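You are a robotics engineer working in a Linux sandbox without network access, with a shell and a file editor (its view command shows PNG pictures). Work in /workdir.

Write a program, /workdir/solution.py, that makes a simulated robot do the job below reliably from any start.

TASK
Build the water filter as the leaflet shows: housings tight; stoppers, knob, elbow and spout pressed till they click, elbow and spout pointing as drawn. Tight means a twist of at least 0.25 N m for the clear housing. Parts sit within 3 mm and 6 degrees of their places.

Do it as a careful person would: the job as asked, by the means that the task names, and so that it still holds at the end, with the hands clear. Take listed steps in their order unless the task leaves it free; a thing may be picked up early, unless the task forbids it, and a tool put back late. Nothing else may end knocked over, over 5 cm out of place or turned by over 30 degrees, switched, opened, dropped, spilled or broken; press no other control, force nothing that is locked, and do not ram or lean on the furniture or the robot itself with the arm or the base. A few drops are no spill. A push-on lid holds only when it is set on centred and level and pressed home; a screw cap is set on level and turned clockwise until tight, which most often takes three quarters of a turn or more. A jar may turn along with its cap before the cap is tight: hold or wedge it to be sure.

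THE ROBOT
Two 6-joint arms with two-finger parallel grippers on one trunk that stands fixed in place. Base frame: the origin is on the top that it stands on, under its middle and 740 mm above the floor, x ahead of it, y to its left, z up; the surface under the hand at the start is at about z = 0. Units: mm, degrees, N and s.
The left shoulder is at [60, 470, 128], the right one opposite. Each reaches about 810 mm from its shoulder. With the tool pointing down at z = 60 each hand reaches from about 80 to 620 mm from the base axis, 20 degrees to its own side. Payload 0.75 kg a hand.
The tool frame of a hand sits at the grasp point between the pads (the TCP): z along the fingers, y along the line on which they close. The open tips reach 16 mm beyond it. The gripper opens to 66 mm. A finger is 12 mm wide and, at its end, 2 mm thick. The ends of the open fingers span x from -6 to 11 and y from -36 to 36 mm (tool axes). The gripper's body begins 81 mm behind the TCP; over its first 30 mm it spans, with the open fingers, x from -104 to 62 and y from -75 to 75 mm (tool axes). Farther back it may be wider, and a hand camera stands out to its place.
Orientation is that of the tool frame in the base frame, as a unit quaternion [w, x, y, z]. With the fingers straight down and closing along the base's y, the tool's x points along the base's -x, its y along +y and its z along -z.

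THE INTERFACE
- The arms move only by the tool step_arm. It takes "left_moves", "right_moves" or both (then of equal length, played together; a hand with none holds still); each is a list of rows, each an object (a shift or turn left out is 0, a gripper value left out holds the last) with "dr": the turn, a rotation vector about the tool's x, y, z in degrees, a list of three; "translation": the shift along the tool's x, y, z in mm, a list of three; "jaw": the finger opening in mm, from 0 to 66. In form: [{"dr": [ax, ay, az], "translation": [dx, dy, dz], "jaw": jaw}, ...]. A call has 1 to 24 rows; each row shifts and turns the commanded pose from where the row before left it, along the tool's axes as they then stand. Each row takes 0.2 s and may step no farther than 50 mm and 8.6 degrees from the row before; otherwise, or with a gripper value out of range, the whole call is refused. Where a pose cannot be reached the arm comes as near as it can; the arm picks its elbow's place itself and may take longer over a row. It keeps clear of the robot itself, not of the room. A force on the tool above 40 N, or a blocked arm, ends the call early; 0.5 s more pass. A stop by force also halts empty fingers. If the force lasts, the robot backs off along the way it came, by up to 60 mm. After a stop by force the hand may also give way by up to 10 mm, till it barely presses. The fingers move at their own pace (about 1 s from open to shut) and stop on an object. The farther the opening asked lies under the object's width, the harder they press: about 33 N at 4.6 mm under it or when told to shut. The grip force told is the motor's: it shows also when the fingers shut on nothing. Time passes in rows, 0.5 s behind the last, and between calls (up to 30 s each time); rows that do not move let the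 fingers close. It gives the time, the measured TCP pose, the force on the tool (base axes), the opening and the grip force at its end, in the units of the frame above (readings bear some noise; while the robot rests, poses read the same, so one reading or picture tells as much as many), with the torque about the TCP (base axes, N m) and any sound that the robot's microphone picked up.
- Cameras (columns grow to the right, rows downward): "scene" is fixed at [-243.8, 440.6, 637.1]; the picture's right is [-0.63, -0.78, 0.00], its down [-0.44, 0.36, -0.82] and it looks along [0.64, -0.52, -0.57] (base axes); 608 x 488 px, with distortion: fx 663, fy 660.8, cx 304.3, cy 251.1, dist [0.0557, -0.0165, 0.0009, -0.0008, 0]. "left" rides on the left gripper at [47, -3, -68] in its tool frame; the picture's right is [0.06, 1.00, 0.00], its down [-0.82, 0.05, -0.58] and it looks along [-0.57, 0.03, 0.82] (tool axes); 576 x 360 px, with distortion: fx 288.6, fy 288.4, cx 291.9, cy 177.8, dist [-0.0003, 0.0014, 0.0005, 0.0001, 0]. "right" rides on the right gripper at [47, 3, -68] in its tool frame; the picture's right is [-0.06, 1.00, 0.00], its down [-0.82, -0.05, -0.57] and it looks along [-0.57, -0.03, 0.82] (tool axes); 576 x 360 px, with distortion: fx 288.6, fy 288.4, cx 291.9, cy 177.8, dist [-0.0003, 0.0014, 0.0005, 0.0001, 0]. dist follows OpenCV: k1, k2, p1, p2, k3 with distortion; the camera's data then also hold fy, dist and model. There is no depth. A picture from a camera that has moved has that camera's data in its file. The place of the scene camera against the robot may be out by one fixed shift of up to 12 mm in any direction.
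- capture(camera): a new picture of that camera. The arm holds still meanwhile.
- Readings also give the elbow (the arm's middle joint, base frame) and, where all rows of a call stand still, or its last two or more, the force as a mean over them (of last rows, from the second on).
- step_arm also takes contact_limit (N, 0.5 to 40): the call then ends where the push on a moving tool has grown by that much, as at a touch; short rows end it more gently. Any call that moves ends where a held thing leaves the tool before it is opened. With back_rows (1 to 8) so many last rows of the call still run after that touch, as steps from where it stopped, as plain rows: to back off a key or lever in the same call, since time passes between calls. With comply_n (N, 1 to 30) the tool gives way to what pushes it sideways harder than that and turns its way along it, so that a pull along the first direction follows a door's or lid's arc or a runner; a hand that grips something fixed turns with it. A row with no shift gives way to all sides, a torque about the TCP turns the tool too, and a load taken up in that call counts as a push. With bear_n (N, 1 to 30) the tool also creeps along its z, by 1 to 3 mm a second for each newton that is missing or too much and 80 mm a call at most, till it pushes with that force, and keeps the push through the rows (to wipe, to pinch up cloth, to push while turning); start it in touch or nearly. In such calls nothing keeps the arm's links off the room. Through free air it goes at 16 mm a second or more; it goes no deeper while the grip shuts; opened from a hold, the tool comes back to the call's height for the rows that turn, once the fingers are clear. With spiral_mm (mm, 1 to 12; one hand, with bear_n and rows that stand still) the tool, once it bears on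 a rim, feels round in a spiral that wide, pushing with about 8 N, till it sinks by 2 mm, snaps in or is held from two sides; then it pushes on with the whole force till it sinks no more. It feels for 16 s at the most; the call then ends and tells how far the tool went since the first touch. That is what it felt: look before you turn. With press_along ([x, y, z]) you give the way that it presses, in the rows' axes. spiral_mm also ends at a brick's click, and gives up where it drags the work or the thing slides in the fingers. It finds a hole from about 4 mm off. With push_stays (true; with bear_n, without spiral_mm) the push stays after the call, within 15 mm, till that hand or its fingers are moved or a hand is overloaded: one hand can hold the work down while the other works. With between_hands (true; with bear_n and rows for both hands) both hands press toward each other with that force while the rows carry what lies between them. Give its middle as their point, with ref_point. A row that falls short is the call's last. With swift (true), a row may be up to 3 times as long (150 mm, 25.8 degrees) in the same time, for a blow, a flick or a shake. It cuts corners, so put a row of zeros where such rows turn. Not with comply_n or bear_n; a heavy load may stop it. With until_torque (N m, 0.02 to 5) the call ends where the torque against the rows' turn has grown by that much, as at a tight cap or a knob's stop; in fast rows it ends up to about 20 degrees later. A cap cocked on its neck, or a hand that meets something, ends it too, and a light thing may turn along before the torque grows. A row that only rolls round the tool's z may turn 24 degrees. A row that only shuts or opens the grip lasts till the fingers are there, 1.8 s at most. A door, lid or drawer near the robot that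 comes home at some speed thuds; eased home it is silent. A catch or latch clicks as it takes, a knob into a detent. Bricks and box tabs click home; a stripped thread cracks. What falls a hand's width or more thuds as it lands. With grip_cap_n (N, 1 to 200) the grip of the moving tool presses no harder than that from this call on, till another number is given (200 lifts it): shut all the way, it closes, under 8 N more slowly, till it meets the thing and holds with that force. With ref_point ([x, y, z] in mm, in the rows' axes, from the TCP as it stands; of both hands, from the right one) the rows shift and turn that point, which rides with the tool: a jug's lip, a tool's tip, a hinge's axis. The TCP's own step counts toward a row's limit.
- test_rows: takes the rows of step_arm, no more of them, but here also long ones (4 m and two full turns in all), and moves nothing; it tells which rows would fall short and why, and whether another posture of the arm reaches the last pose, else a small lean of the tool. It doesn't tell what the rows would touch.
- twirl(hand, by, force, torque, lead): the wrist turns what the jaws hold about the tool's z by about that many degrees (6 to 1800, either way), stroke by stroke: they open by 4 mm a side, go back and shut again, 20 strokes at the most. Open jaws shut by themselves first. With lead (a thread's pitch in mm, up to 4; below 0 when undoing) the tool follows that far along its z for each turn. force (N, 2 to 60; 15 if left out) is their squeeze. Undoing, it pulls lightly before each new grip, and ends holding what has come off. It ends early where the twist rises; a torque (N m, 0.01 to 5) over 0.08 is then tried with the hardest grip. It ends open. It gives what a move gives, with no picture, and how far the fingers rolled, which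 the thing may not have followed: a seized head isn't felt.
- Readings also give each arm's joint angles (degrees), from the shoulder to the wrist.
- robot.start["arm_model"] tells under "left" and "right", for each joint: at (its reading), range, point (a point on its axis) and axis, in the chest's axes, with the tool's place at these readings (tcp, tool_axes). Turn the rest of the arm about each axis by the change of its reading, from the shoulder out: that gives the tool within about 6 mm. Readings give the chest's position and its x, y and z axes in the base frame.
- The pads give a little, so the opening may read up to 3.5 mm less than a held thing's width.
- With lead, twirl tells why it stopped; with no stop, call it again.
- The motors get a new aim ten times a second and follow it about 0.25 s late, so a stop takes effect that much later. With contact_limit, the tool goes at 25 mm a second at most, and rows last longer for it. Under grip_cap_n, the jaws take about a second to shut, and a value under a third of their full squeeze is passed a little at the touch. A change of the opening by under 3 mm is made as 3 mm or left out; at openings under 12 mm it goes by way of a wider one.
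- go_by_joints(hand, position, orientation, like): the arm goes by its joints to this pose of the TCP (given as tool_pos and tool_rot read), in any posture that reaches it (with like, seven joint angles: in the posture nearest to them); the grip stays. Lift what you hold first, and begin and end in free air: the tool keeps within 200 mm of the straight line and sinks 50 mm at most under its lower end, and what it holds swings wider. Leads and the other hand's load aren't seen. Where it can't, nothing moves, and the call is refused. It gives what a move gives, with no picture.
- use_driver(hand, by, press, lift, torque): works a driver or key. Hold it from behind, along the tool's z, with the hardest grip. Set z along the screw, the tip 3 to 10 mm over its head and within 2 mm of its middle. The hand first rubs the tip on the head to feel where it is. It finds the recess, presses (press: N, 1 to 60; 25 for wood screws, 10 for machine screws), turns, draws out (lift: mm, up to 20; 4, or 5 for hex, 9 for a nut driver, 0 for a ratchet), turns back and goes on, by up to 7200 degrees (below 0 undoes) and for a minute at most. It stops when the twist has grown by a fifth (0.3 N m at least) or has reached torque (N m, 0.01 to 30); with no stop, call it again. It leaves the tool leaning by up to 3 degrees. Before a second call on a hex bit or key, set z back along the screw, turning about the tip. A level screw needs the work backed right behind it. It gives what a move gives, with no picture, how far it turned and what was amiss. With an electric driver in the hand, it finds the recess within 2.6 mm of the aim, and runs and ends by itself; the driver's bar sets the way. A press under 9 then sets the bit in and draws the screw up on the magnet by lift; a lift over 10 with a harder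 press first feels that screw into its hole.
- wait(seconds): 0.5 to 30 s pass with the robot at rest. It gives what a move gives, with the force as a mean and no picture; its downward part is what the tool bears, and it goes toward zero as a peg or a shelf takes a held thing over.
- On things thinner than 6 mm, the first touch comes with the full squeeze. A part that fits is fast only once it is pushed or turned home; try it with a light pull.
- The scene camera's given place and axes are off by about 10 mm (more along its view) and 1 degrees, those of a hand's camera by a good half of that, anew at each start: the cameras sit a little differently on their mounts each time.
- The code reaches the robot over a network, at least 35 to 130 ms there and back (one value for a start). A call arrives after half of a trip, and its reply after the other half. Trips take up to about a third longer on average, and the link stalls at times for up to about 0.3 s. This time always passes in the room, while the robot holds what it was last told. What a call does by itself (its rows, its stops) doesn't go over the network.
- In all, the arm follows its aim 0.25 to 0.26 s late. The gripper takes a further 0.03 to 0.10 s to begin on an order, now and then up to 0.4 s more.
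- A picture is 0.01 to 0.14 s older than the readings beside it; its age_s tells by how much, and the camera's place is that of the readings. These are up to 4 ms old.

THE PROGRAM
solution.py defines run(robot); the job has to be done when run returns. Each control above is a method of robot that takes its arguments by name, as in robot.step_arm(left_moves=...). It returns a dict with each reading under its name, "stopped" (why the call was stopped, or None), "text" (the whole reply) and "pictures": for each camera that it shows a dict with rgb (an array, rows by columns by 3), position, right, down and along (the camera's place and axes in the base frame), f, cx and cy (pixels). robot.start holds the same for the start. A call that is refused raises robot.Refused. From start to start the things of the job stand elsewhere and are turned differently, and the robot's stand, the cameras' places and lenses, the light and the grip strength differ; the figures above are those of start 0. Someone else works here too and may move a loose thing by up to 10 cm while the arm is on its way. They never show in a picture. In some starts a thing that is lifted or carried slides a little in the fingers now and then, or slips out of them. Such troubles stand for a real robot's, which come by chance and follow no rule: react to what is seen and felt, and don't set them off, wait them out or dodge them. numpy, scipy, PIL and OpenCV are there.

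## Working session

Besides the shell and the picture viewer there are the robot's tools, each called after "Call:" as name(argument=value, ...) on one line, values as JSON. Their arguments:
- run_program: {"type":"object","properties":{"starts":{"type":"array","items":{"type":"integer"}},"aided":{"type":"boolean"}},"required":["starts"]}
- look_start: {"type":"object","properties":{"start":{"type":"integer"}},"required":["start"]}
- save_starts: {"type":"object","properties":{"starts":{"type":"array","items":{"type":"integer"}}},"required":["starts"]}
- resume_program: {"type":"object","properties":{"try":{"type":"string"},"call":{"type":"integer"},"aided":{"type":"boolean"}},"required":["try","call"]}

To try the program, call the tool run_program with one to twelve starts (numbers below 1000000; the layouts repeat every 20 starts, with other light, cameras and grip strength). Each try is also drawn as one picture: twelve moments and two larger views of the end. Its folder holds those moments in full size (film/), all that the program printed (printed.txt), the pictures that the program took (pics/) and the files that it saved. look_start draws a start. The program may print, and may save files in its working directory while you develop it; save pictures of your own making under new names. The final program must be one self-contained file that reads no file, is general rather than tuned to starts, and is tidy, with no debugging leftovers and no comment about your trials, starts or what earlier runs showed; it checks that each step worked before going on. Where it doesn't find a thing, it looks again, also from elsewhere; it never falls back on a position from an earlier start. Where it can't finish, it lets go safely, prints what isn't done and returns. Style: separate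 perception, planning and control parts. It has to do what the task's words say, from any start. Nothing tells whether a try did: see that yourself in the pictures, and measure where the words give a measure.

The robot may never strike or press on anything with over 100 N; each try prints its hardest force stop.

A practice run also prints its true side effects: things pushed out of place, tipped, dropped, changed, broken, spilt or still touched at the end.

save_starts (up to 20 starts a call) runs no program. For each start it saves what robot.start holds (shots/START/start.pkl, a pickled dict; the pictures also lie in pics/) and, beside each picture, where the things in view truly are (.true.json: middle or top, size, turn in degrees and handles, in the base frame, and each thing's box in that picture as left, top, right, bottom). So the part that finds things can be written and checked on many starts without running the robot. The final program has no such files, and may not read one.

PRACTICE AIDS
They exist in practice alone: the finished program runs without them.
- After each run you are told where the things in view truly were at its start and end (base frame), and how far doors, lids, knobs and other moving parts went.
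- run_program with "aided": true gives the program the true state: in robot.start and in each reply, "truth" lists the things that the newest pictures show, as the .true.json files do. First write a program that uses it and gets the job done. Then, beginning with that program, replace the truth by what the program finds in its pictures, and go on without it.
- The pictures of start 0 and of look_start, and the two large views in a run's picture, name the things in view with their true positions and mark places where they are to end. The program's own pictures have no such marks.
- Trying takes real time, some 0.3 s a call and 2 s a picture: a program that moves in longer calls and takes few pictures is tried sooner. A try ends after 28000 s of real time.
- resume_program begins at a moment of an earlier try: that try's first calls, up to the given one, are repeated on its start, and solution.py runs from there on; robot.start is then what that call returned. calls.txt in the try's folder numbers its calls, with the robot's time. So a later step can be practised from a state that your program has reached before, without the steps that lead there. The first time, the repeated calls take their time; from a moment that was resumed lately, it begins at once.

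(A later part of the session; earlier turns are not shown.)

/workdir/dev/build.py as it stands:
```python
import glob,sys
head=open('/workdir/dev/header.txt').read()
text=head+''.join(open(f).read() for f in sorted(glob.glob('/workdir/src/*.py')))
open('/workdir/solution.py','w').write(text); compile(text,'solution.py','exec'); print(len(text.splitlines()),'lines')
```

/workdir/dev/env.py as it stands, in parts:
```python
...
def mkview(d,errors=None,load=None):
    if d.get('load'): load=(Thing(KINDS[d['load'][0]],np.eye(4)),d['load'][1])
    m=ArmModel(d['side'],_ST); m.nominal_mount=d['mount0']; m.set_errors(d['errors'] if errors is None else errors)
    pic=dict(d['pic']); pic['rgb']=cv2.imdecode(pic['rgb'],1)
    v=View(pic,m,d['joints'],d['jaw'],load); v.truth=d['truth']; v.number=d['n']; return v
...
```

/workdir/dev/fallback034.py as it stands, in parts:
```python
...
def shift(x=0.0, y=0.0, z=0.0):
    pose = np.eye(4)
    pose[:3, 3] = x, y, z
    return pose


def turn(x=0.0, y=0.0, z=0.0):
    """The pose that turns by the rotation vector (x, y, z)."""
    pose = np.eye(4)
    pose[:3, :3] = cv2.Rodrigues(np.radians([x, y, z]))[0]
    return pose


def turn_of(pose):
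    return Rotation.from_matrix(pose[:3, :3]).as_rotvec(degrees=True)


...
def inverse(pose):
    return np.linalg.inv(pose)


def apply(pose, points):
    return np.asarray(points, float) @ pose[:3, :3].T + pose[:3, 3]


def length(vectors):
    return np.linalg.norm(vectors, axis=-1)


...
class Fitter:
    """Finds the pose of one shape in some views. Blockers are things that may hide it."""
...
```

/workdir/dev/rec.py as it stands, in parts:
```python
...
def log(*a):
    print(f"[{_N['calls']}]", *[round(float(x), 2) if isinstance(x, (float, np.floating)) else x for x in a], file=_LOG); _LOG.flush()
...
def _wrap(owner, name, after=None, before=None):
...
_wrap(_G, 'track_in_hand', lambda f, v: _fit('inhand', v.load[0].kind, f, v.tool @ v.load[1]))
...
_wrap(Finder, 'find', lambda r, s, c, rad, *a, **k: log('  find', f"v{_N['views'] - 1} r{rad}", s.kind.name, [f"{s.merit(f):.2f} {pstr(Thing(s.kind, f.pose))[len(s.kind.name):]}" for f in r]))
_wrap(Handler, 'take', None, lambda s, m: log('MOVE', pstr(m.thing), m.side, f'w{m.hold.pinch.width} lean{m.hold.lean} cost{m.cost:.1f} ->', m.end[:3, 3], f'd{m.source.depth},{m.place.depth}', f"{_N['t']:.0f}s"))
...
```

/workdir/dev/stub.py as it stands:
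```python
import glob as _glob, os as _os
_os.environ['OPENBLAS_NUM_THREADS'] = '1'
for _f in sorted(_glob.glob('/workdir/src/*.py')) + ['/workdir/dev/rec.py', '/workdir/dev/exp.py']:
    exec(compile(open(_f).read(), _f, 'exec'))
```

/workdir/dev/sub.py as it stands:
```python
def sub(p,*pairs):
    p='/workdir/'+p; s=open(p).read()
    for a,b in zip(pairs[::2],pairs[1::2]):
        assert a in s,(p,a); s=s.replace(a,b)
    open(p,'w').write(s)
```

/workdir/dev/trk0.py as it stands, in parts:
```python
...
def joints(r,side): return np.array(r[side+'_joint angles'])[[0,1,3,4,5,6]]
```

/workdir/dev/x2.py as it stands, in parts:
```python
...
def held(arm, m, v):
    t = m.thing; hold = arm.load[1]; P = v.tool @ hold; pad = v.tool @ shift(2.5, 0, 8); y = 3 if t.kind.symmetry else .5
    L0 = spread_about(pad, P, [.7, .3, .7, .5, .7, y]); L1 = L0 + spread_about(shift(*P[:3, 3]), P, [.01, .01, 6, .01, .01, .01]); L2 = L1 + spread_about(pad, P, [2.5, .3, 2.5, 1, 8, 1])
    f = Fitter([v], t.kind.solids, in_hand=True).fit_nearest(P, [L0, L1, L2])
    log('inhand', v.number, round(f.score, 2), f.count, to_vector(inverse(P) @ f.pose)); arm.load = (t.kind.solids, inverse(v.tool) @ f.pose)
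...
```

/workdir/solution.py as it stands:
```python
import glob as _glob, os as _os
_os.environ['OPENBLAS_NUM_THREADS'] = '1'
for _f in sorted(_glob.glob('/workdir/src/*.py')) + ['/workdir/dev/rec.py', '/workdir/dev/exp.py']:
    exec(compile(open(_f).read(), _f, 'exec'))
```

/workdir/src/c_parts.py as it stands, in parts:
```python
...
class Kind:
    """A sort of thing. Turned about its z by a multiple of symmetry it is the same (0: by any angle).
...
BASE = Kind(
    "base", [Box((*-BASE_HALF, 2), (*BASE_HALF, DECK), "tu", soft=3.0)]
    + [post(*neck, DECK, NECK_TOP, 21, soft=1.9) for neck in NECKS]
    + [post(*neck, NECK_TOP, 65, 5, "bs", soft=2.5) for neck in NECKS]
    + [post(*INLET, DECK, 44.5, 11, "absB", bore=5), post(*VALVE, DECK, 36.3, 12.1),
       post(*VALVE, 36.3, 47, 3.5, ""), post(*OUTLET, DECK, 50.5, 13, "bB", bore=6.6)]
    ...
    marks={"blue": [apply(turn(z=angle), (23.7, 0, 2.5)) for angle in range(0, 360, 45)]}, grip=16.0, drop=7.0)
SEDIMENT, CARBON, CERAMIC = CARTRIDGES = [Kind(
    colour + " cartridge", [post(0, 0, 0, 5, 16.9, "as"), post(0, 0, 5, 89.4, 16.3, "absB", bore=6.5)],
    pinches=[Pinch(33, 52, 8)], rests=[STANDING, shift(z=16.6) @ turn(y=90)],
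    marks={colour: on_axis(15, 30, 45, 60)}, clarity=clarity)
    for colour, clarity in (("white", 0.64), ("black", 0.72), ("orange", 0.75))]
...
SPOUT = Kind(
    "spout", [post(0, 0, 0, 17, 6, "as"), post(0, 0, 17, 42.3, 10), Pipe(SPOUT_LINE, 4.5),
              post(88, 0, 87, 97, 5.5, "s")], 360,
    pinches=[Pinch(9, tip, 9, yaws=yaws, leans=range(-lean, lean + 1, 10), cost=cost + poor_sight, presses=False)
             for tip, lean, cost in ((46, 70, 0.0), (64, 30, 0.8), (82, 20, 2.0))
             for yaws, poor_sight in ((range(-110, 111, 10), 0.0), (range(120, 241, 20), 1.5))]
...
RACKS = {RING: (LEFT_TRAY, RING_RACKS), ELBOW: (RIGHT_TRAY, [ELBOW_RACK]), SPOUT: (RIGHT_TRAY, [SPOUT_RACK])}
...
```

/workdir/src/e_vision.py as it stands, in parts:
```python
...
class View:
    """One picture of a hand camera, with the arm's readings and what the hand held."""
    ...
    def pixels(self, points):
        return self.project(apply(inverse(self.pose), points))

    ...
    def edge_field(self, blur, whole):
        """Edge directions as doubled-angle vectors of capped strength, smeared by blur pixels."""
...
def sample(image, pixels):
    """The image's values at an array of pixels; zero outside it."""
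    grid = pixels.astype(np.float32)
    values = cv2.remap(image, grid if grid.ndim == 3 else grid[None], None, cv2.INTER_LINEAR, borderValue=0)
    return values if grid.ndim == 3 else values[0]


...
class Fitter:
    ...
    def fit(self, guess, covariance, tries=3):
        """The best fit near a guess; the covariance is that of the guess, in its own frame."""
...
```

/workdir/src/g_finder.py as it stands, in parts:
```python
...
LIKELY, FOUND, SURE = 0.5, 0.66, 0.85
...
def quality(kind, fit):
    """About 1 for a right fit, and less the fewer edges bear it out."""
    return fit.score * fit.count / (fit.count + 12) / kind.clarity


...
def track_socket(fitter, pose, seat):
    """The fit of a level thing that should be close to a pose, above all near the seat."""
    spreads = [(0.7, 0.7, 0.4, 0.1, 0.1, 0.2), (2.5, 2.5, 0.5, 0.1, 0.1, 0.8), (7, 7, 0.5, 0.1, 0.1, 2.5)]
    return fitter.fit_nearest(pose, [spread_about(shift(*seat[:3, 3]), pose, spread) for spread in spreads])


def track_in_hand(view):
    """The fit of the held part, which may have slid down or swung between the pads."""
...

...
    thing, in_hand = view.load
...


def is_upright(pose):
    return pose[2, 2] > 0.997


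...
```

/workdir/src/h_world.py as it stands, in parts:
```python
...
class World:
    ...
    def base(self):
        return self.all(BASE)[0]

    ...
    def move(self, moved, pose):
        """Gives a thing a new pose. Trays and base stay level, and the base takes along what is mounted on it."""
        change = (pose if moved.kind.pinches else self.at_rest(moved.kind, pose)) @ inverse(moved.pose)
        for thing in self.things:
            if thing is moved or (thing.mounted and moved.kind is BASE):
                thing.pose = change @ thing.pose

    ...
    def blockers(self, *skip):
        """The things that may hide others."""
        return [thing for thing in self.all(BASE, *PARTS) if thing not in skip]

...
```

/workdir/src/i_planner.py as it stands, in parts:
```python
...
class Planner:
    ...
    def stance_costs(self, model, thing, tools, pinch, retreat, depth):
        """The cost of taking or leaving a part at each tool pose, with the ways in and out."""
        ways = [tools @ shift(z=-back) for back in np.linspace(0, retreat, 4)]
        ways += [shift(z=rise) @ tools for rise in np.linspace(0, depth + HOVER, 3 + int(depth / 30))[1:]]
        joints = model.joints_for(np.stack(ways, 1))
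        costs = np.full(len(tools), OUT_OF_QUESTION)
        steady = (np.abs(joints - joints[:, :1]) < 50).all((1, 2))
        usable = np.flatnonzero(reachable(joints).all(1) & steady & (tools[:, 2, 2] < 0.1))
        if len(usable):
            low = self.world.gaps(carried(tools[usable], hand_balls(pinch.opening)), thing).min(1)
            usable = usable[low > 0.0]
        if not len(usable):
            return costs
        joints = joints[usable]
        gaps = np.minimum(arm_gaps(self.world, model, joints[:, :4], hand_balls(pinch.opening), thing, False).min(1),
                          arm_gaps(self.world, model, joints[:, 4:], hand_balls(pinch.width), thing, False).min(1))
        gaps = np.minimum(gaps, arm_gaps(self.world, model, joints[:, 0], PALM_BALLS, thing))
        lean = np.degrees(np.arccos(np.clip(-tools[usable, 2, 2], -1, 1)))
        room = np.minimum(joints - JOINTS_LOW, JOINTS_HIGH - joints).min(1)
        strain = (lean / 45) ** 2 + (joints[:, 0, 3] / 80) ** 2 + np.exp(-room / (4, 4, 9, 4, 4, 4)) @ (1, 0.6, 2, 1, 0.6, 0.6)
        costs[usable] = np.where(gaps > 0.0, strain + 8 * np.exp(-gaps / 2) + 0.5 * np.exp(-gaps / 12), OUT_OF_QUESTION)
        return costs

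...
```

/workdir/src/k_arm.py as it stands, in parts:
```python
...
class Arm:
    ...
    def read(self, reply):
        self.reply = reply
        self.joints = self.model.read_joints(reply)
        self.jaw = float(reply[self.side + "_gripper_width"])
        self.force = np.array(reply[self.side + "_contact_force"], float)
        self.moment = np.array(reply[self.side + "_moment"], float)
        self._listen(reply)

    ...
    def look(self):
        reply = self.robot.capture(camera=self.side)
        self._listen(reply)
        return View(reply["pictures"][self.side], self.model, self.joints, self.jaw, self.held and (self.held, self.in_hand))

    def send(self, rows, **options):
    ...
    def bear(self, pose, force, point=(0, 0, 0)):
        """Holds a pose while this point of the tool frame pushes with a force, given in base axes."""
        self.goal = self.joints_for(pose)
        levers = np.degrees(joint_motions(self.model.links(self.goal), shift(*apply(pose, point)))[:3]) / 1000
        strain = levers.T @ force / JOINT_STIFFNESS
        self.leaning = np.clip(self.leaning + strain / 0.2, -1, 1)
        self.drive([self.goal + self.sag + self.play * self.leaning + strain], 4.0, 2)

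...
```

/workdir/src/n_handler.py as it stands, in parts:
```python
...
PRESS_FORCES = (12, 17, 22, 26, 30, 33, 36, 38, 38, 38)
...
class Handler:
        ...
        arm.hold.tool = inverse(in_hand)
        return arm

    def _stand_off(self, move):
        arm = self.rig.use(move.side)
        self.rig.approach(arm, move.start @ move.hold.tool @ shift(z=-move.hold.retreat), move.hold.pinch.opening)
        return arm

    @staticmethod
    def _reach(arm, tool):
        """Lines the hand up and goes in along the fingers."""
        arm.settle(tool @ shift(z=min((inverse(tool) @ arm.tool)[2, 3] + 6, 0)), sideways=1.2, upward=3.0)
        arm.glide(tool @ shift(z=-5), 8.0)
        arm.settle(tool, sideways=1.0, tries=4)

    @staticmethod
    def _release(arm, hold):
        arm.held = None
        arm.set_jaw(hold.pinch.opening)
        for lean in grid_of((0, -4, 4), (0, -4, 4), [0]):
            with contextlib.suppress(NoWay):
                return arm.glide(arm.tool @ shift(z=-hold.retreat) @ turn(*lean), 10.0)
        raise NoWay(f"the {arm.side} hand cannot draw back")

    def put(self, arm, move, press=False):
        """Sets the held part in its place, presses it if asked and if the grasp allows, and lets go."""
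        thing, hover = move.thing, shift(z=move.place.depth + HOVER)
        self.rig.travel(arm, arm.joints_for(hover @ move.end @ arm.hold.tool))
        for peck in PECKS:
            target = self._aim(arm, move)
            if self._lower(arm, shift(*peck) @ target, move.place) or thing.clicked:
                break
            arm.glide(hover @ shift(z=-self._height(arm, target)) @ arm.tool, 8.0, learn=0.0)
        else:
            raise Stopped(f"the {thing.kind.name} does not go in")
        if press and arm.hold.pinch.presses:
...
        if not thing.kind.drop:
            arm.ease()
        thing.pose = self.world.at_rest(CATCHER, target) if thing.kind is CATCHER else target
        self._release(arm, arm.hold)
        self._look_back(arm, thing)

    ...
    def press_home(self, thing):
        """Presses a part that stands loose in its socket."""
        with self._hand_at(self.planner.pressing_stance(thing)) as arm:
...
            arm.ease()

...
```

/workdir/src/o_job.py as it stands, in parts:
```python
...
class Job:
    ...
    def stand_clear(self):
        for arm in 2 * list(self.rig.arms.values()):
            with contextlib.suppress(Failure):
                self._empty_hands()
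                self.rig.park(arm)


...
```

```bash
cd /workdir && python3 - <<'E'
exec(open('/workdir/dev/sub.py').read())
sub('src/g_finder.py', '''def is_upright(pose):''', '''def roll_in_hand(view):
    """The angle by which the held part has rolled about its own axis between the pads."""
    thing, in_hand = view.load
    pose, fitter = view.tool @ in_hand, Fitter([view], thing.kind.solids, in_hand=True)
    guesses = [pose @ turn(z=roll) for roll in (0, -8, 8, -16, 16)]
    fits = [fitter.fit(guess, np.diag(np.square([0.6, 0.6, 2, 0.7, 0.7, 5])), 1) for guess in guesses]
    best = max(fits, key=lambda fit: quality(thing.kind, fit) + 0.03 * (fit is fits[0]))
    return turn_of(inverse(pose) @ best.pose)[2] if quality(thing.kind, best) > LIKELY else 0.0


def is_upright(pose):''')
sub('src/n_handler.py', '''    @staticmethod
    def _press(arm, tool):
        """Pushes straight down the part's axis, harder and harder, until there is a click."""
        foot = arm.in_hand[:3, 3]
        start = apply(arm.tool, foot)
        for force in PRESS_FORCES:
            sunk = start[2] - apply(arm.tool, foot)[2]
            if arm.work.clicked or sunk > 18 or length(arm.force) > 34:
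                break
            with contextlib.suppress(Stopped):
                arm.bear(shift(*(start - sunk * UP - apply(tool, foot))) @ tool, -force * UP, foot)
''', '''    @staticmethod
    def _press(arm, pose):
        """Pushes straight down the part's axis, harder and harder, until there is a click.

        A held part that is to point somewhere is looked at before each push, and turned back if it has rolled.
        """
        foot = arm.in_hand[:3, 3]
        start = apply(arm.tool, foot)
        for force in PRESS_FORCES:
            sunk = start[2] - apply(arm.tool, foot)[2]
            if arm.work.clicked or sunk > 18 or length(arm.force) > 34:
                break
            roll = roll_in_hand(arm.look()) if arm.held and arm.held.kind.symmetry else 0.0
            if abs(roll) > 2:
                arm.hold.tool, force = turn(z=-roll) @ arm.hold.tool, 4.0
            with contextlib.suppress(Stopped):
                arm.bear(shift(*(start - sunk * UP - pose[:3, 3])) @ pose @ arm.hold.tool, -force * UP, foot)
''', '''            self._press(arm, target @ arm.hold.tool)''', '''            self._press(arm, target)''',
'''            self._press(arm, arm.tool)''', '''            self._press(arm, arm.tool @ arm.in_hand)''')
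sub('dev/rec.py', '''_wrap(Finder, 'find',''', '''_wrap(_G, 'roll_in_hand', lambda r, v: log('  ROLL', f"v{_N['views'] - 1}", r))
_wrap(Finder, 'find',''')
E
cat > /tmp/t1.py <<'E'
exec(open('/workdir/dev/env.py').read())
for r,d in pickle.load(open('/tmp/elb.pkl','rb')):
    v=mkview(d); f0=track_in_hand(v); out=[]
    for a in (-20,-12,-6,-3,0,3,6,12,20):
        v.load=(v.load[0],inverse(v.tool)@f0.pose@turn(z=a)); out.append(roll_in_hand(v)+a)
    print(r,d['n'],round(d['jaw']),np.round(out,1))
E
python3 /tmp/t1.py
```

```text
040_start80 85 16 [-0.  -0.1 -0.1 -0.  -0.  -0.   0.1  0.1  0.1]
040_start84 78 34 [-0.1  0.   0.1  0.1  0.2  0.1  0.2  0.1  4.9]
040_start87 80 17 [-0.5 -0.3 -0.  -0.   0.1  0.2  0.1  0.2  0.2]
040_start88 78 16 [-0.1 -0.1 -0.  -0.  -0.   0.   0.   0.1  0.1]
040_start90 98 16 [-0.2 -0.4 -0.1  0.   0.2 -0.4  0.3  0.5  0.8]
040_start94 86 17 [-0.   0.   0.   0.1  0.1  0.1  0.1  0.1  0.1]
040_start97 75 34 [0.5 0.8 0.4 0.6 0.7 0.7 0.9 0.8 1.6]
040_start99 79 16 [-0.1 -0.2 -0.1 -0.1 -0.1  0.2  0.2  0.4  0.2]
```

```bash
cd /workdir && echo "RESUME=('040_start80',754)" > dev/exp.py
```

```text
(no output)
```

Call:
resume_program(try="040_start80", call=754, aided=true)

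```text
start 80: the program ran to its end; ended at 1461 s after 152 calls; force stops 0; side effects: none; picture: runs/041_start80/film.png
truly, at the start (base frame, mm): filter base middle [365.0, -134.0, 33.0], turned 110.0 degrees; seal ring middle [316.0, 274.0, 14.0], turned -90.0 degrees; sediment cartridge middle [493.0, 106.0, 49.0], turned -90.0 degrees; seal ring middle [316.0, 190.0, 14.0], turned -90.0 degrees; carbon cartridge middle [493.0, 274.0, 49.0], turned -90.0 degrees; seal ring middle [316.0, 106.0, 14.0], turned -90.0 degrees; ceramic cartridge middle [493.0, 190.0, 49.0], turned -90.0 degrees; drip catcher middle [354.0, -493.0, 14.0], turned -111.0 degrees; green stopper middle [413.0, 274.0, 13.0], turned -90.0 degrees; clear housing middle [496.0, -366.0, 72.0], turned -90.0 degrees; green stopper middle [379.0, 174.0, 13.0], turned -43.0 degrees; clear housing middle [496.0, -450.0, 72.0], turned -90.0 degrees; green stopper middle [402.0, 233.0, 13.0], turned 163.0 degrees; clear housing middle [496.0, -534.0, 72.0], turned -90.0 degrees; inlet elbow middle [384.0, -361.0, 12.0], turned 178.0 degrees; valve knob middle [313.0, -375.0, 13.0], turned -90.0 degrees
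truly, at the end (base frame, mm): filter base middle [365.0, -134.0, 33.0], turned 110.0 degrees; seal ring middle [301.0, -57.0, 35.0], turned 80.0 degrees; sediment cartridge middle [365.0, -234.0, 94.0], turned 124.0 degrees; seal ring middle [333.0, -146.0, 35.0], turned -176.0 degrees; carbon cartridge middle [333.0, -146.0, 94.0], turned -70.0 degrees; seal ring middle [364.0, -235.0, 35.0], turned 124.0 degrees; ceramic cartridge middle [301.0, -56.0, 94.0], turned -176.0 degrees; drip catcher middle [396.0, -91.0, 42.0], turned 110.0 degrees; clear housing middle [301.0, -56.0, 105.0], turned -33.0 degrees; green stopper middle [365.0, -234.0, 140.0], turned -173.0 degrees; clear housing middle [365.0, -235.0, 105.0], turned -101.0 degrees; green stopper middle [333.0, -146.0, 140.0], turned 19.0 degrees; clear housing middle [333.0, -145.0, 105.0], turned 105.0 degrees; inlet elbow middle [449.0, -238.0, 52.0], turned 112.0 degrees; valve knob middle [424.0, -168.0, 46.0], turned -71.0 degrees; spout middle [379.0, -48.0, 110.0], turned 107.0 degrees
```

```bash
cd /workdir; cut -c1-170 runs/041_start80/log.txt | grep -v "find\|socket"
```

```text
[754] MOVE elbow [ 383.6 -378.2   22.3] y-38 t0 right w18 lean-20 cost7.9 -> [ 445.7 -232.6   32.5] d12.0,12.0 0s
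[759]   track v0 q1.13 n142 [1.  0.7 0.1] [-0.4  0.1  0.3]
[764]   grip jaw 16.5 33.0 off [0.1 0.1 0.2] TRUE [ 386. -375.   24.] y-36.0 t0
[770]   inhand v1 q1.34 n177 [-0.1  0.4  0.7] [0.5 0.3 1.1]
[783]   bear 7.0 [ 445.3 -232.6   34.9] f [ 8.1  2.4 11.3]
[783]   lower ok [0.4 0.1 3. ] f [ 8.1  2.4 11.3]
[784]   ROLL v2 5.72
[786]   ROLL v3 0.02
[787]   bear 17.0 [ 445.3 -232.8   34.6] f [ 8.3  4.  17.1]
[788]   ROLL v4 0.11
[789]   bear 22.0 [ 445.1 -232.9   34.3] f [ 4.   2.7 19.2]
[790]   ROLL v5 0.18
[791] << heard: snap
[791]   bear 26.0 [ 445.5 -232.9   33.6] f [ 6.4  5.3 21.7]
[795]   track v6 q1.21 n189 [0.9 0.5 2.3] [ 1.2 -1.2 -0.1]
[795]   put elbow [ 448.6 -241.1   52.1] y111 t2 sure TRUE [ 449. -238.   52.] y112.0 t0
[802] EXAMINE True elbow [ 449.1 -240.8   51.8] y111 t2 TRUE [ 449. -238.   52.] y112.0 t0
[802] MOVE spout [ 406.9 -496.7   78.4] y-91 t4 right w9 lean20 cost10.8 -> [364.1 -10.8  34.3] d16.0,16.0 1265s
[806]   track v10 q1.13 n359 [ 0.4 -1.  -0. ] [-0.  -0.3 -0.7]
[811]   grip jaw 8.3 32.9 off [-0.1  0.  -0.1] 
[815]   inhand v11 q0.91 n360 [-3.9  1.7 -1.1] [0.6 2.5 4.2]
[826]   bear 7.0 [366.9 -12.   53.1] f [-0.3 -2.1  8.5]
[827]   inhand v12 q1.11 n351 [-3.   1.5 -0. ] [0.9 1.9 0.7]
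[827]   lower BLOCKED [-1.8  0.1 18.5] f [-0.3 -2.1  8.5]
[829]   inhand v13 q1.16 n347 [-0.3  0.6  0.7] [ 0.7  0.6 -1.7]
[839]   bear 7.0 [366.5 -11.   35.9] f [-3.9 -8.8  3.1]
[839]   lower ok [ 0.5 -0.5  1.6] f [-3.9 -8.8  3.1]
[843]   track v14 q1.21 n324 [ 2.3 -0.9  1.3] [ 0.8 -0.4  1.2]
[843]   put spout [380.4 -50.  108.3] y110 t0 UNSURE 
[851] EXAMINE True spout [383.4 -51.8 109.8] y113 t2 
[859] EXAMINE True spout [384.3 -52.7 108.6] y113 t4 
[859] STANCE steer spout [384.3 -52.7 108.6] y113 t4 askew 3.62 right w9 lean30 cost0.2
[864]   track v21 q0.90 n95 [0.2 0.  0. ] [ 0.  -0.  -0.3]
[869]   grip jaw 8.3 32.5 off [-0.2 -0.5  1.4] 
[873]   track v22 q0.88 n90 [1.9 0.3 0.2] [ 0.3 -0.8 -4.5]
[873]   put spout [380.2 -48.7 111.9] y109 t0 UNSURE 
[881] EXAMINE True spout [380.  -54.4 108.4] y108 t4 
[881] STANCE press spout [380.  -54.4 108.4] y108 t4 askew 1.18 left w12 lean20 cost0.3
[885]   track v26 q1.08 n420 [-0.9 -0.1 -1.6] [-0.9  0.2  0.3]
[892]   grip jaw 9.9 0.0 off [-1.   0.2  0.3] 
[893]   bear 12.0 [365.9  -7.1  34.5] f [ 5.8 -7.9 15.2]
[894] << heard: snap
[894]   bear 17.0 [364.5  -7.   33.2] f [ 6.6 -8.4 21. ]
[895] << stopped in row 7 (left hand): the held thing left the tool; the commanded pose is now the measured one
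[898]   track v27 q1.17 n435 [ 0.2 -2.7 -4.1] [-5.1 -0.8 -1.5]
[898]   put spout [379.6 -53.3 107.5] y108 t4 UNSURE 
[898] POKE True
[905] EXAMINE True spout [376.8 -50.8 109.7] y107 t1 
[906] END 1461s cpu 49s views 31
```

```bash
cd /workdir && : > dev/exp.py; cat dev/header.txt src/m_scout.py; sed -n 1,143p src/g_finder.py
```

```text
"""Builds the water filter of the leaflet with two soft arms and their hand cameras.

Perception fits the known shapes of the kit to the edges in the pictures, and calibrates both arms on
them at each start. Planning keeps a model of the table and chooses arms, grasps, regrasps and paths.
Control does one move at a time and looks, feels and listens whether it has worked.
"""



# =============================================================================
# Control, part two: looking round the table.
# =============================================================================

TABLE_MIDDLE = np.array([330.0, -80.0, 30.0])
BASE_LOOKS = [(310, 40, 0, 60), (300, 20, 20, -80), (300, 10, -20, 120), (300, 10, 0, -140), (300, 50, 10, -20)]
TRAY_LOOKS = [(340, 0, 20, 100), (340, 0, -20, -100), (330, 30, 0, 0)]
CONTENTS = {LEFT_TRAY: [*CARTRIDGES, RING, STOPPER], RIGHT_TRAY: [HOUSING, CATCHER, KNOB, SPOUT, ELBOW]}
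SMALL_PARTS = [STOPPER, ELBOW]
SEARCH_DISTANCE, SEARCH_RADIUS = 330.0, 200.0


def regions_round(point):
    """Middles of regions that cover the table, from this point outward."""
    middles = grid_of((130, 330, 530), range(-620, 621, 248), [20])
    return [np.r_[point[:2], 20.0], *middles[np.argsort(length(middles - point))]]


class Survey:
    """The first look round: it finds the base, the trays and the parts, and calibrates the arms on them."""

    def __init__(self, rig):
        self.rig, self.world = rig, rig.world
        self.calibration = Calibration(rig.models)
        self.views = []

    def run(self):
        for side, kind, sense in (("left", LEFT_TRAY, 1), ("right", RIGHT_TRAY, -1)):
            self._circle(side, BASE, TABLE_MIDDLE, BASE_LOOKS)
            first = len(self.views)
            tray = self._circle(side, kind, TABLE_MIDDLE + (35, 320 * sense, 0), TRAY_LOOKS)
            for part in CONTENTS[kind]:
                self._gather(part, self.views[first:], tray.middle, 210)
        for tray in self.world.all(*TRAYS):
            self._complete(tray)
        self._sight_all()
        for tray in self.world.all(*TRAYS):
            self._orient(tray)
        self.world.mark_explored()

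    def _orient(self, tray):
        """A tray looks much the same turned round. The parts on its racks tell which way it stands."""
        def miss(pose):
            return min(length(apply(pose, racks) - thing.pose[:3, 3]).min()
                       for kind, (owner, racks) in RACKS.items() if owner is tray.kind for thing in self.world.all(kind))

        tray.pose = min(tray.pose, tray.pose @ turn(z=180), key=miss)

    def _complete(self, tray):
        """Looks farther and farther from a tray for the parts that were not seen on it."""
        for centre in regions_round(tray.middle + 60 * unit(TABLE_MIDDLE - tray.middle)):
            missing = [kind for kind in CONTENTS[tray.kind] if len(self.world.all(kind)) < PARTS.count(kind)]
            if not missing:
                return
            views = self.rig.views_of(centre, SEARCH_DISTANCE)
            self.views += views
            for kind in missing:
                self._gather(kind, views, centre, SEARCH_RADIUS)
        raise Failure(f"a {missing[0].name} is not on the table")

    def _look(self, side, target, wish):
        view = self.rig.look_at(side, target, wish)
        self.views.append(view)
        if sum(other.model is view.model for other in self.views) <= 5:
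            self._sight_fingers(view)
            self._solve()
        return view

    def _circle(self, side, kind, region, wishes):
        """Finds the base or a tray from high up, then looks at it from all sides."""
        known = self.world.all(kind)
        for number, offset in enumerate([(0, 0, 0), (0, 130, 0), (0, -130, 0), (-100, 0, 0), (80, 0, 0)]):
            target = (known[0].middle if known else region) + offset
            view = self._look(side, target, (450, 15, 0, 40 * number))
            fits = Finder(self.world, kind, [view], *known).find(
                target, 220, doubt=functools.partial(self.calibration.camera_doubt, view))
            if fits:
                break
        else:
            raise Failure(f"the {kind.name} is not in sight")
        thing = known[0] if known else self._enter(kind, self.world.at_rest(kind, fits[0].pose))
        self.calibration.add_sighting(view, thing, fits[0], 0.2)
        self._solve()
        for wish in wishes:
            view = self._look(side, thing.middle + 20 * UP, wish)
            for other in self.world.all(BASE, kind):
                self._sight(view, other, wide=True)
                self._solve()
        return thing

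    def _enter(self, kind, pose):
        """Adds a thing. Those that stand on a floor tell the calibration what is level."""
        rest = self.world.at_rest(kind, pose)
        thing = self.world.add(kind, pose)
        if is_upright(rest) and is_upright(pose) and abs(rest[2, 3] - pose[2, 3]) < 9:
            self.calibration.add_thing(thing, rest, spread_of(kind, rest, 50, 1.0 if kind in TRAYS else 0.3, 0.03, 15))
        else:
            self.calibration.add_thing(thing, pose, spread_of(kind, pose, 10, 5, 4, 6))
        return thing

    def _gather(self, kind, views, centre, radius):
        """Finds as many parts of this kind as are still missing."""
        missing = PARTS.count(kind) - len(self.world.all(kind))
        finder = Finder(self.world, kind, views)
        for fit in finder.find(centre, radius, missing, LIKELY if kind in SMALL_PARTS else FOUND) if missing else []:
            thing = self._enter(kind, fit.pose)
            thing.sure = kind not in SMALL_PARTS or (quality(kind, fit) > SURE and is_upright(fit.pose))
            for view in views:
                self._sight(view, thing)
            self._solve()

    def _sight_fingers(self, view):
        fit = FingerFitter(view).fit(view.tool, self.calibration.doubt(view, None))
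        if fit.score > 0.45:
            self.calibration.add_sighting(view, None, fit)

    def _sight(self, view, thing, wide=False):
        fitter = Fitter([view], thing.kind.solids, self.world.blockers(thing))
        if wide:
            fit = fitter.fit(thing.pose, 2 * self.calibration.doubt(view, thing))
        else:
            fit = fitter.fit(thing.pose, spread_of(thing.kind, thing.pose, 1.5, 1.0, 0.7, 2), 0)
        if fit.score > FOUND * thing.kind.clarity and fit.count >= (20 if thing.kind.pinches else 80):
            self.calibration.add_sighting(view, thing, fit, 0.15 if thing.kind in (*TRAYS, HOUSING, ELBOW) else 1.0)

    def _sight_all(self):
        """Measures everything anew, now that it is known what hides what."""
        self.calibration.forget_things()
        for view in self.views:
            for thing in self.calibration.homes:
                if thing.sure and length(thing.middle - view.pose[:3, 3]) < 560:
                    self._sight(view, thing)
        self._solve()

    def _solve(self):
        self.calibration.solve()
        for view in self.views:
            view.refresh()


class Scout:
    """Looks for things that have been moved or have fallen."""

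    def __init__(self, rig):
        self.rig, self.world = rig, rig.world

    def examine(self, thing, seats=()):
        """Takes a close look at where a thing should be, and tells whether it is there.

        For a thing that should be in a seat, the base is measured in the same pictures.
        """
        size = length(thing.kind.bounds.high - thing.kind.bounds.low)
        views = self.rig.views_of(thing.middle, 140 + 0.5 * size)
        fits = Finder(self.world, thing.kind, views, thing).find(thing.middle, 30, hints=[thing.pose, *seats])
        thing.sure = bool(fits)
        if fits:
            self.world.move(thing, fits[0].pose)
        for seat in seats:
            fit = track_socket(Fitter(views, BASE.solids, self.world.blockers(self.world.base)), self.world.base.pose, seat)
            if quality(BASE, fit) > FOUND:
                self.world.move(self.world.base, fit.pose)
        return thing.sure

    def search(self, thing):
        """Finds a lost thing: first near its last place, twice, as it may still be on the move, then all over."""
        last, regions = thing.pose, regions_round(thing.middle)
        for centre in regions[:1] + regions:
            views = self.rig.views_of(centre, SEARCH_DISTANCE)
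            self._review(views, thing)
            finder = Finder(self.world, thing.kind, views, thing)
            for fit in finder.find(centre, SEARCH_RADIUS, 2, LIKELY, [last, *self.world.seats(thing.kind)]):
                self.world.move(thing, fit.pose)
                if self.examine(thing):
                    return
            self.world.move(thing, last)
        raise GiveUp(f"the {thing.kind.name} is lost")

    def _review(self, views, sought):
        """Follows up the other things in these views that have been pushed aside."""
        for thing in self.world.loose(BASE, *TRAYS, *PARTS):
            finder = Finder(self.world, thing.kind, views, thing)
            fit = finder.fitter.fit(thing.pose, spread_of(thing.kind, thing.pose, 0.5, 0.3, 0.2, 0.3), 0)
            if thing is not sought and fit.count > 50 and quality(thing.kind, fit) < LIKELY:
                for fit in finder.find(thing.middle, 110, hints=[thing.pose]):
                    self.world.move(thing, fit.pose)
                    thing.sure = thing.kind not in SMALL_PARTS


# =============================================================================
# Perception, part three: finding things whose places are not known.
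# =============================================================================

LIKELY, FOUND, SURE = 0.5, 0.66, 0.85


class Finder:
    """Searches some views for things of one kind. The thing that is sought, if known, hides nothing."""

    def __init__(self, world, kind, views, sought=None):
        self.world, self.kind, self.views, self.sought = world, kind, views, sought
        self.fitter = Fitter(views, kind.solids, world.blockers(sought))

    def find(self, centre, radius, count=1, least=FOUND, hints=(), doubt=None):
        """The best fits near a point or a hinted pose. Doubt tells for a pose how far the cameras may be off."""
        fits = [self.settled(self._polished(track(self.fitter, self.kind, hint, 2.0))) for hint in hints]
        for view in self.views:
            for guess in self._guesses(view, centre, radius, count + 2):
                if not any(quality(self.kind, fit) > FOUND and apart(self.kind, guess, fit.pose) < 4 for fit in fits):
                    fit = self._try(guess, view, doubt(guess) if doubt else 0.0)
                    fits.append(self.settled(fit) if quality(self.kind, fit) > LIKELY and not doubt else fit)
        chosen = []
        for fit in sorted(fits, key=lambda fit: -self.merit(fit) - 0.06 * is_upright(fit.pose)):
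            middles = np.array([Thing(self.kind, other.pose).middle for other in [fit] + chosen])
            if self.merit(fit) > least and (length(middles[1:] - middles[0]) > 17).all():
                chosen.append(fit)
        return chosen[:count]

    def merit(self, fit):
        """The fit's score, less where it has few edges, the wrong colour or no room; none for a known thing."""
        known = [thing for thing in self.world.all(self.kind) if thing is not self.sought]
        if any(apart(self.kind, fit.pose, thing.pose) < 7 for thing in known):
            return 0.0
        colour = min(self.fitter.colour_share(name, apply(fit.pose, marks)) for name, marks in self.kind.marks.items())
        return quality(self.kind, fit) * min(1.0, 0.4 + colour) - 0.05 * max(0.0, self._overlap(fit.pose) - 3)

    def settled(self, fit):
        """The fit with the thing resting flat, if the pictures bear that out about as well."""
        level = self.world.at_rest(self.kind, fit.pose)
        flat = self.fitter.fit(level, spread_of(self.kind, level, 1.5, 0.1, 0.1, 4), 1)
        return flat if flat.score > fit.score - 0.05 and apart(self.kind, flat.pose, fit.pose) < 4 else fit

    def _overlap(self, pose):
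        """How deep a part would lie in the table or in other things. In a seat, only its like are in the way."""
        if not self.kind.pinches:
            return 0.0
        points = apply(pose, self.kind.skin)
        seated = any(apart(self.kind, pose, seat) < 14 for seat in self.world.seats(self.kind))
        others = self.world.all(self.kind) if seated else self.world.all(TRUNK, BASE, *TRAYS, *PARTS)
        return -np.min([points[:, 2]] + [distance_to(thing.kind.solids, apply(inverse(thing.pose), points))
                                         for thing in others if thing is not self.sought])

    def _try(self, guess, view, doubt):
        sight = guess[:3, :3].T @ unit(Thing(self.kind, guess).middle - view.pose[:3, 3])
        covariance = spread_of(self.kind, guess, 2.5, 1.0, self._yaw_step / 2, self._yaw_step / 2) + doubt
        covariance[:3, :3] += 36 * np.outer(sight, sight)
        return self._polished(self.fitter.fit(guess, covariance, 2))

    def _polished(self, fit):
        """The shiny spout has many false edges, and may be propped up. Its fit is tried again while that helps."""
        while self.kind is SPOUT and quality(SPOUT, fit) > 0.8 * LIKELY:
            again = self.fitter.fit(fit.pose, spread_of(SPOUT, fit.pose, 5, 6, 6, 6))
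            if quality(SPOUT, again) < quality(SPOUT, fit) + 0.04:
                break
            fit = again
        return fit

    @property
    def _yaw_step(self):
        return min(20.0, 1300 / length(self.kind.bounds.high - self.kind.bounds.low))

    def _guesses(self, view, centre, radius, count):
        """The resting poses whose outlines agree best with the edges of one view."""
        steps = np.arange(-radius, radius, 3.5 if self.kind.pinches else 6.0)
        spots = grid_of(steps, steps, [0])
        spots = spots[length(spots) < radius] + (*centre[:2], 0)
        if self.kind.pinches:
            spots[:, 2] = self.world.floor(spots)
        unclaimed, found = self._unclaimed(view), []
        masks = {colour: view.colours[colour] * unclaimed for colour in self.kind.marks}
        for rest in self.kind.rests + self.kind.perches:
            rest = shift(*Thing(self.kind, rest).middle * (-1, -1, 0)) @ rest
            sweep = self.kind.symmetry or (1 if abs(rest[2, 2]) > 0.99 else 360)
            yaws = np.linspace(0, sweep, int(np.ceil(sweep / self._yaw_step)), endpoint=False)
            entries = [entry for yaw in yaws for entry in self._best_spots(view, masks, turn(z=yaw) @ rest, spots)]
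            best = []
            for agreement, pose in sorted(entries, key=lambda entry: -entry[0])[:40]:
                if len(best) < count and all(apart(self.kind, pose, other) > 9 for _, other in best):
                    best.append((agreement, pose))
            found += best
        least = 0.55 * max((agreement for agreement, _ in found), default=0.0)
        return [pose for agreement, pose in found if agreement > least]

    def _unclaimed(self, view):
        """Where a part could show in the view: near edges, and not on the parts that are known."""
        mask = view.free.astype(np.float32)
        if self.kind.pinches:
            mask *= cv2.dilate(length(view.edge_field(2.0, False)), np.ones((7 if self.kind is SPOUT else 45,) * 2)) > 0.2
            for thing in self.fitter.blockers:
                corners = apply(inverse(view.pose) @ thing.pose, thing.kind.skin)
                if thing.kind not in (BASE, SPOUT) and corners[:, 2].min() > 20:
                    cv2.fillConvexPoly(mask, cv2.convexHull(view.project(corners).astype(np.int32)), 0)
        return mask

    def _best_spots(self, view, masks, attitude, spots):
        """For each patch of spots, the agreement and pose at the best one that shows the right colour."""
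        for colour, marks in self.kind.marks.items():
            if len(spots):
                spots = spots[sample(masks[colour], view.pixels(spots[:, None] + apply(attitude, marks))).mean(1) > 0.45]
        size = 70 if self.kind.pinches else 120
        patches = np.round(spots[:, 0] / size) + 100 * np.round(spots[:, 1] / size)
        found = []
        for patch in np.unique(patches):
            here = spots[patches == patch]
            in_camera = inverse(view.pose) @ shift(*here.mean(0)) @ attitude
            bearing = unit(apply(attitude, inverse(in_camera)[:3, 3]) @ attitude[:3, :3])
            contour = Contour(view, *sparse_outline(self.kind, tuple(np.round(5 * bearing))), in_camera)
            moves = np.pad((here - here.mean(0)) @ attitude[:3, :3], ((0, 0), (0, 3)))
            agreement = contour.match(moves, 2.0 if self.kind.pinches else 4.0, False) / len(contour.pixels)
            found.append((agreement.max(), shift(*here[agreement.argmax()]) @ attitude))
        return found


def quality(kind, fit):
    """About 1 for a right fit, and less the fewer edges bear it out."""
    return fit.score * fit.count / (fit.count + 12) / kind.clarity


def nearest_twin(kind, pose, other):
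    """Of the poses that look the same as this one, the one that is turned least from the other."""
    between = inverse(pose) @ other
    angle = heading((between[0, 0] + between[1, 1], between[1, 0] - between[0, 1]))
    return pose @ turn(z=round(angle / kind.symmetry) * kind.symmetry if kind.symmetry else angle)


def apart(kind, pose, other):
    """How far a thing's surface lies apart in two poses."""
    return length(apply(nearest_twin(kind, pose, other), kind.skin) - apply(other, kind.skin)).mean()
```

```bash
cd /workdir && python3 dev/build.py && awk 'length>120{print FILENAME":"FNR": "length}' src/*.py; python3 -m pyflakes solution.py 2>&1 | head; python3 - <<'E'
import ast,re,collections
s=open('/workdir/solution.py').read(); t=ast.parse(s)
w=collections.Counter(re.findall(r'\w+',s))
names=set()
for n in ast.walk(t):
    if isinstance(n,(ast.FunctionDef,ast.ClassDef)): names.add(n.name)
    if isinstance(n,ast.Name) and isinstance(n.ctx,ast.Store): names.add(n.id)
    if isinstance(n,ast.Attribute) and isinstance(n.ctx,ast.Store): names.add(n.attr)
    if isinstance(n,ast.alias): names.add(n.asname or n.name)
    if isinstance(n,ast.arg): names.add(n.arg)
print([n for n in names if w[n]<2])
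E
grep -n "#" solution.py | grep -v "=====" ; grep -n "print(" solution.py
```

```text
2567 lines
src/e_vision.py:88: 121
src/g_finder.py:101: 122
src/g_finder.py:112: 121
src/i_planner.py:207: 127
src/k_arm.py:83: 125
src/m_scout.py:47: 121
src/m_scout.py:161: 124
python3.13: No module named pyflakes
['CERAMIC', 'CARBON', 'SEDIMENT']
20:# Geometry. A pose is a 4 x 4 matrix; lengths are in mm and angles in degrees.
110:# Shapes: solids, the outlines that they show to an eye, and what they hide.
312:# The kit: the shape of each part about its own foot, and where it belongs.
454:# The leaflet, step by step: kinds of parts and their seats in the frame of the base.
469:# Kinematics: where a hand truly is for given joint readings, and the reverse.
569:# Perception, part one: pictures, and fitting a known shape to their edges.
572:# Lines of one finger in the tool frame; y counts outward from the pad.
859:# Perception, part two: calibrating both arms on the things that they see.
959:# Perception, part three: finding things whose places are not known.
1154:# Planning, part one: what stands where, and how near an arm comes to it.
1314:# Planning, part two: free paths, and how to take a part and where to put it.
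1675:# Control, part one: moving one soft arm to true poses.
1891:# Control, part two: looking round the table.
2079:# Control, part three: taking, setting, pressing and screwing.
2392:# The job: the leaflet's steps in their order, each checked before the next.
2516:            print(f"The {thing.kind.name} has clicked, but does not point as drawn.")
2566:        print(f"Stopped: {reason}. Not mounted: {left}.")
```

```bash
cd /workdir && sed -n 84,90p src/e_vision.py; python3 - <<'E'
exec(open('/workdir/dev/sub.py').read())
sub('src/c_parts.py','SEDIMENT, CARBON, CERAMIC = CARTRIDGES = [Kind(','CARTRIDGES = [Kind(')
sub('src/g_finder.py','''            mask *= cv2.dilate(length(view.edge_field(2.0, False)), np.ones((7 if self.kind is SPOUT else 45,) * 2)) > 0.2
''','''            width = 7 if self.kind is SPOUT else 45
            mask *= cv2.dilate(length(view.edge_field(2.0, False)), np.ones((width, width))) > 0.2
''','''                spots = spots[sample(masks[colour], view.pixels(spots[:, None] + apply(attitude, marks))).mean(1) > 0.45]
''','''                shown = sample(masks[colour], view.pixels(spots[:, None] + apply(attitude, marks)))
                spots = spots[shown.mean(1) > 0.45]
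''')
sub('src/i_planner.py','''        strain = (lean / 45) ** 2 + (joints[:, 0, 3] / 80) ** 2 + np.exp(-room / (4, 4, 9, 4, 4, 4)) @ (1, 0.6, 2, 1, 0.6, 0.6)
''','''        near_limits = np.exp(-room / (4, 4, 9, 4, 4, 4)) @ (1, 0.6, 2, 1, 0.6, 0.6)
        strain = (lean / 45) ** 2 + (joints[:, 0, 3] / 80) ** 2 + near_limits
''')
sub('src/k_arm.py','''        return View(reply["pictures"][self.side], self.model, self.joints, self.jaw, self.held and (self.held, self.in_hand))
''','''        load = self.held and (self.held, self.in_hand)
        return View(reply["pictures"][self.side], self.model, self.joints, self.jaw, load)
''')
sub('src/m_scout.py','''            return min(length(apply(pose, racks) - thing.pose[:3, 3]).min()
                       for kind, (owner, racks) in RACKS.items() if owner is tray.kind for thing in self.world.all(kind))
''','''            return min(length(apply(pose, racks) - thing.pose[:3, 3]).min() for kind, (owner, racks) in RACKS.items()
                       if owner is tray.kind for thing in self.world.all(kind))
''','''        size = length(thing.kind.bounds.high - thing.kind.bounds.low)
''','''        base, size = self.world.base, length(thing.kind.bounds.high - thing.kind.bounds.low)
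''','''track_socket(Fitter(views, BASE.solids, self.world.blockers(self.world.base)), self.world.base.pose, seat)''',
'''track_socket(Fitter(views, BASE.solids, self.world.blockers(base)), base.pose, seat)''',
'''                self.world.move(self.world.base, fit.pose)''','''                self.world.move(base, fit.pose)''')
sub('src/o_job.py','''Not mounted: {left}.")
    job.stand_clear()''','''Not mounted: {left}.")
    finally:
        job.stand_clear()''')
E
```

```text
        if (blur, whole) not in self._fields:
            x, y = self.slope_x, self.slope_y
            field = np.dstack([(x * x - y * y).sum(2), 2 * (x * y).sum(2)])
            size = length(field) + 1e-6
            field *= (np.clip((np.sqrt(size) - 2.5) / 9, 0, 1) * (self.inside if whole else self.free) / size)[..., None]
            self._fields[blur, whole] = cv2.GaussianBlur(field, (0, 0), blur) * max(1.0, blur / 1.6)
        return self._fields[blur, whole]
```

```bash
cd /workdir && python3 - <<'E'
exec(open('/workdir/dev/sub.py').read())
sub('src/e_vision.py','''            field *= (np.clip((np.sqrt(size) - 2.5) / 9, 0, 1) * (self.inside if whole else self.free) / size)[..., None]
''','''            weight = np.clip((np.sqrt(size) - 2.5) / 9, 0, 1) * (self.inside if whole else self.free)
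            field *= (weight / size)[..., None]
''')
E
awk 'length>120{print FILENAME":"FNR": "length}' src/*.py; python3 dev/build.py; python3 -c "exec(open('solution.py').read())"; head -20 solution.py; cp dev/stub.py solution.py; rm -rf runs/03[2-7]_*/pics runs/03[2-9]_*/film
```

```text
2573 lines
"""Builds the water filter of the leaflet with two soft arms and their hand cameras.

Perception fits the known shapes of the kit to the edges in the pictures, and calibrates both arms on
them at each start. Planning keeps a model of the table and chooses arms, grasps, regrasps and paths.
Control does one move at a time and looks, feels and listens whether it has worked.
"""

import collections
import contextlib
import copy
import functools

import cv2
import numpy as np
from scipy.linalg import block_diag
from scipy.sparse.csgraph import dijkstra
from scipy.spatial.transform import Rotation

# =============================================================================
# Geometry. A pose is a 4 x 4 matrix; lengths are in mm and angles in degrees.
```

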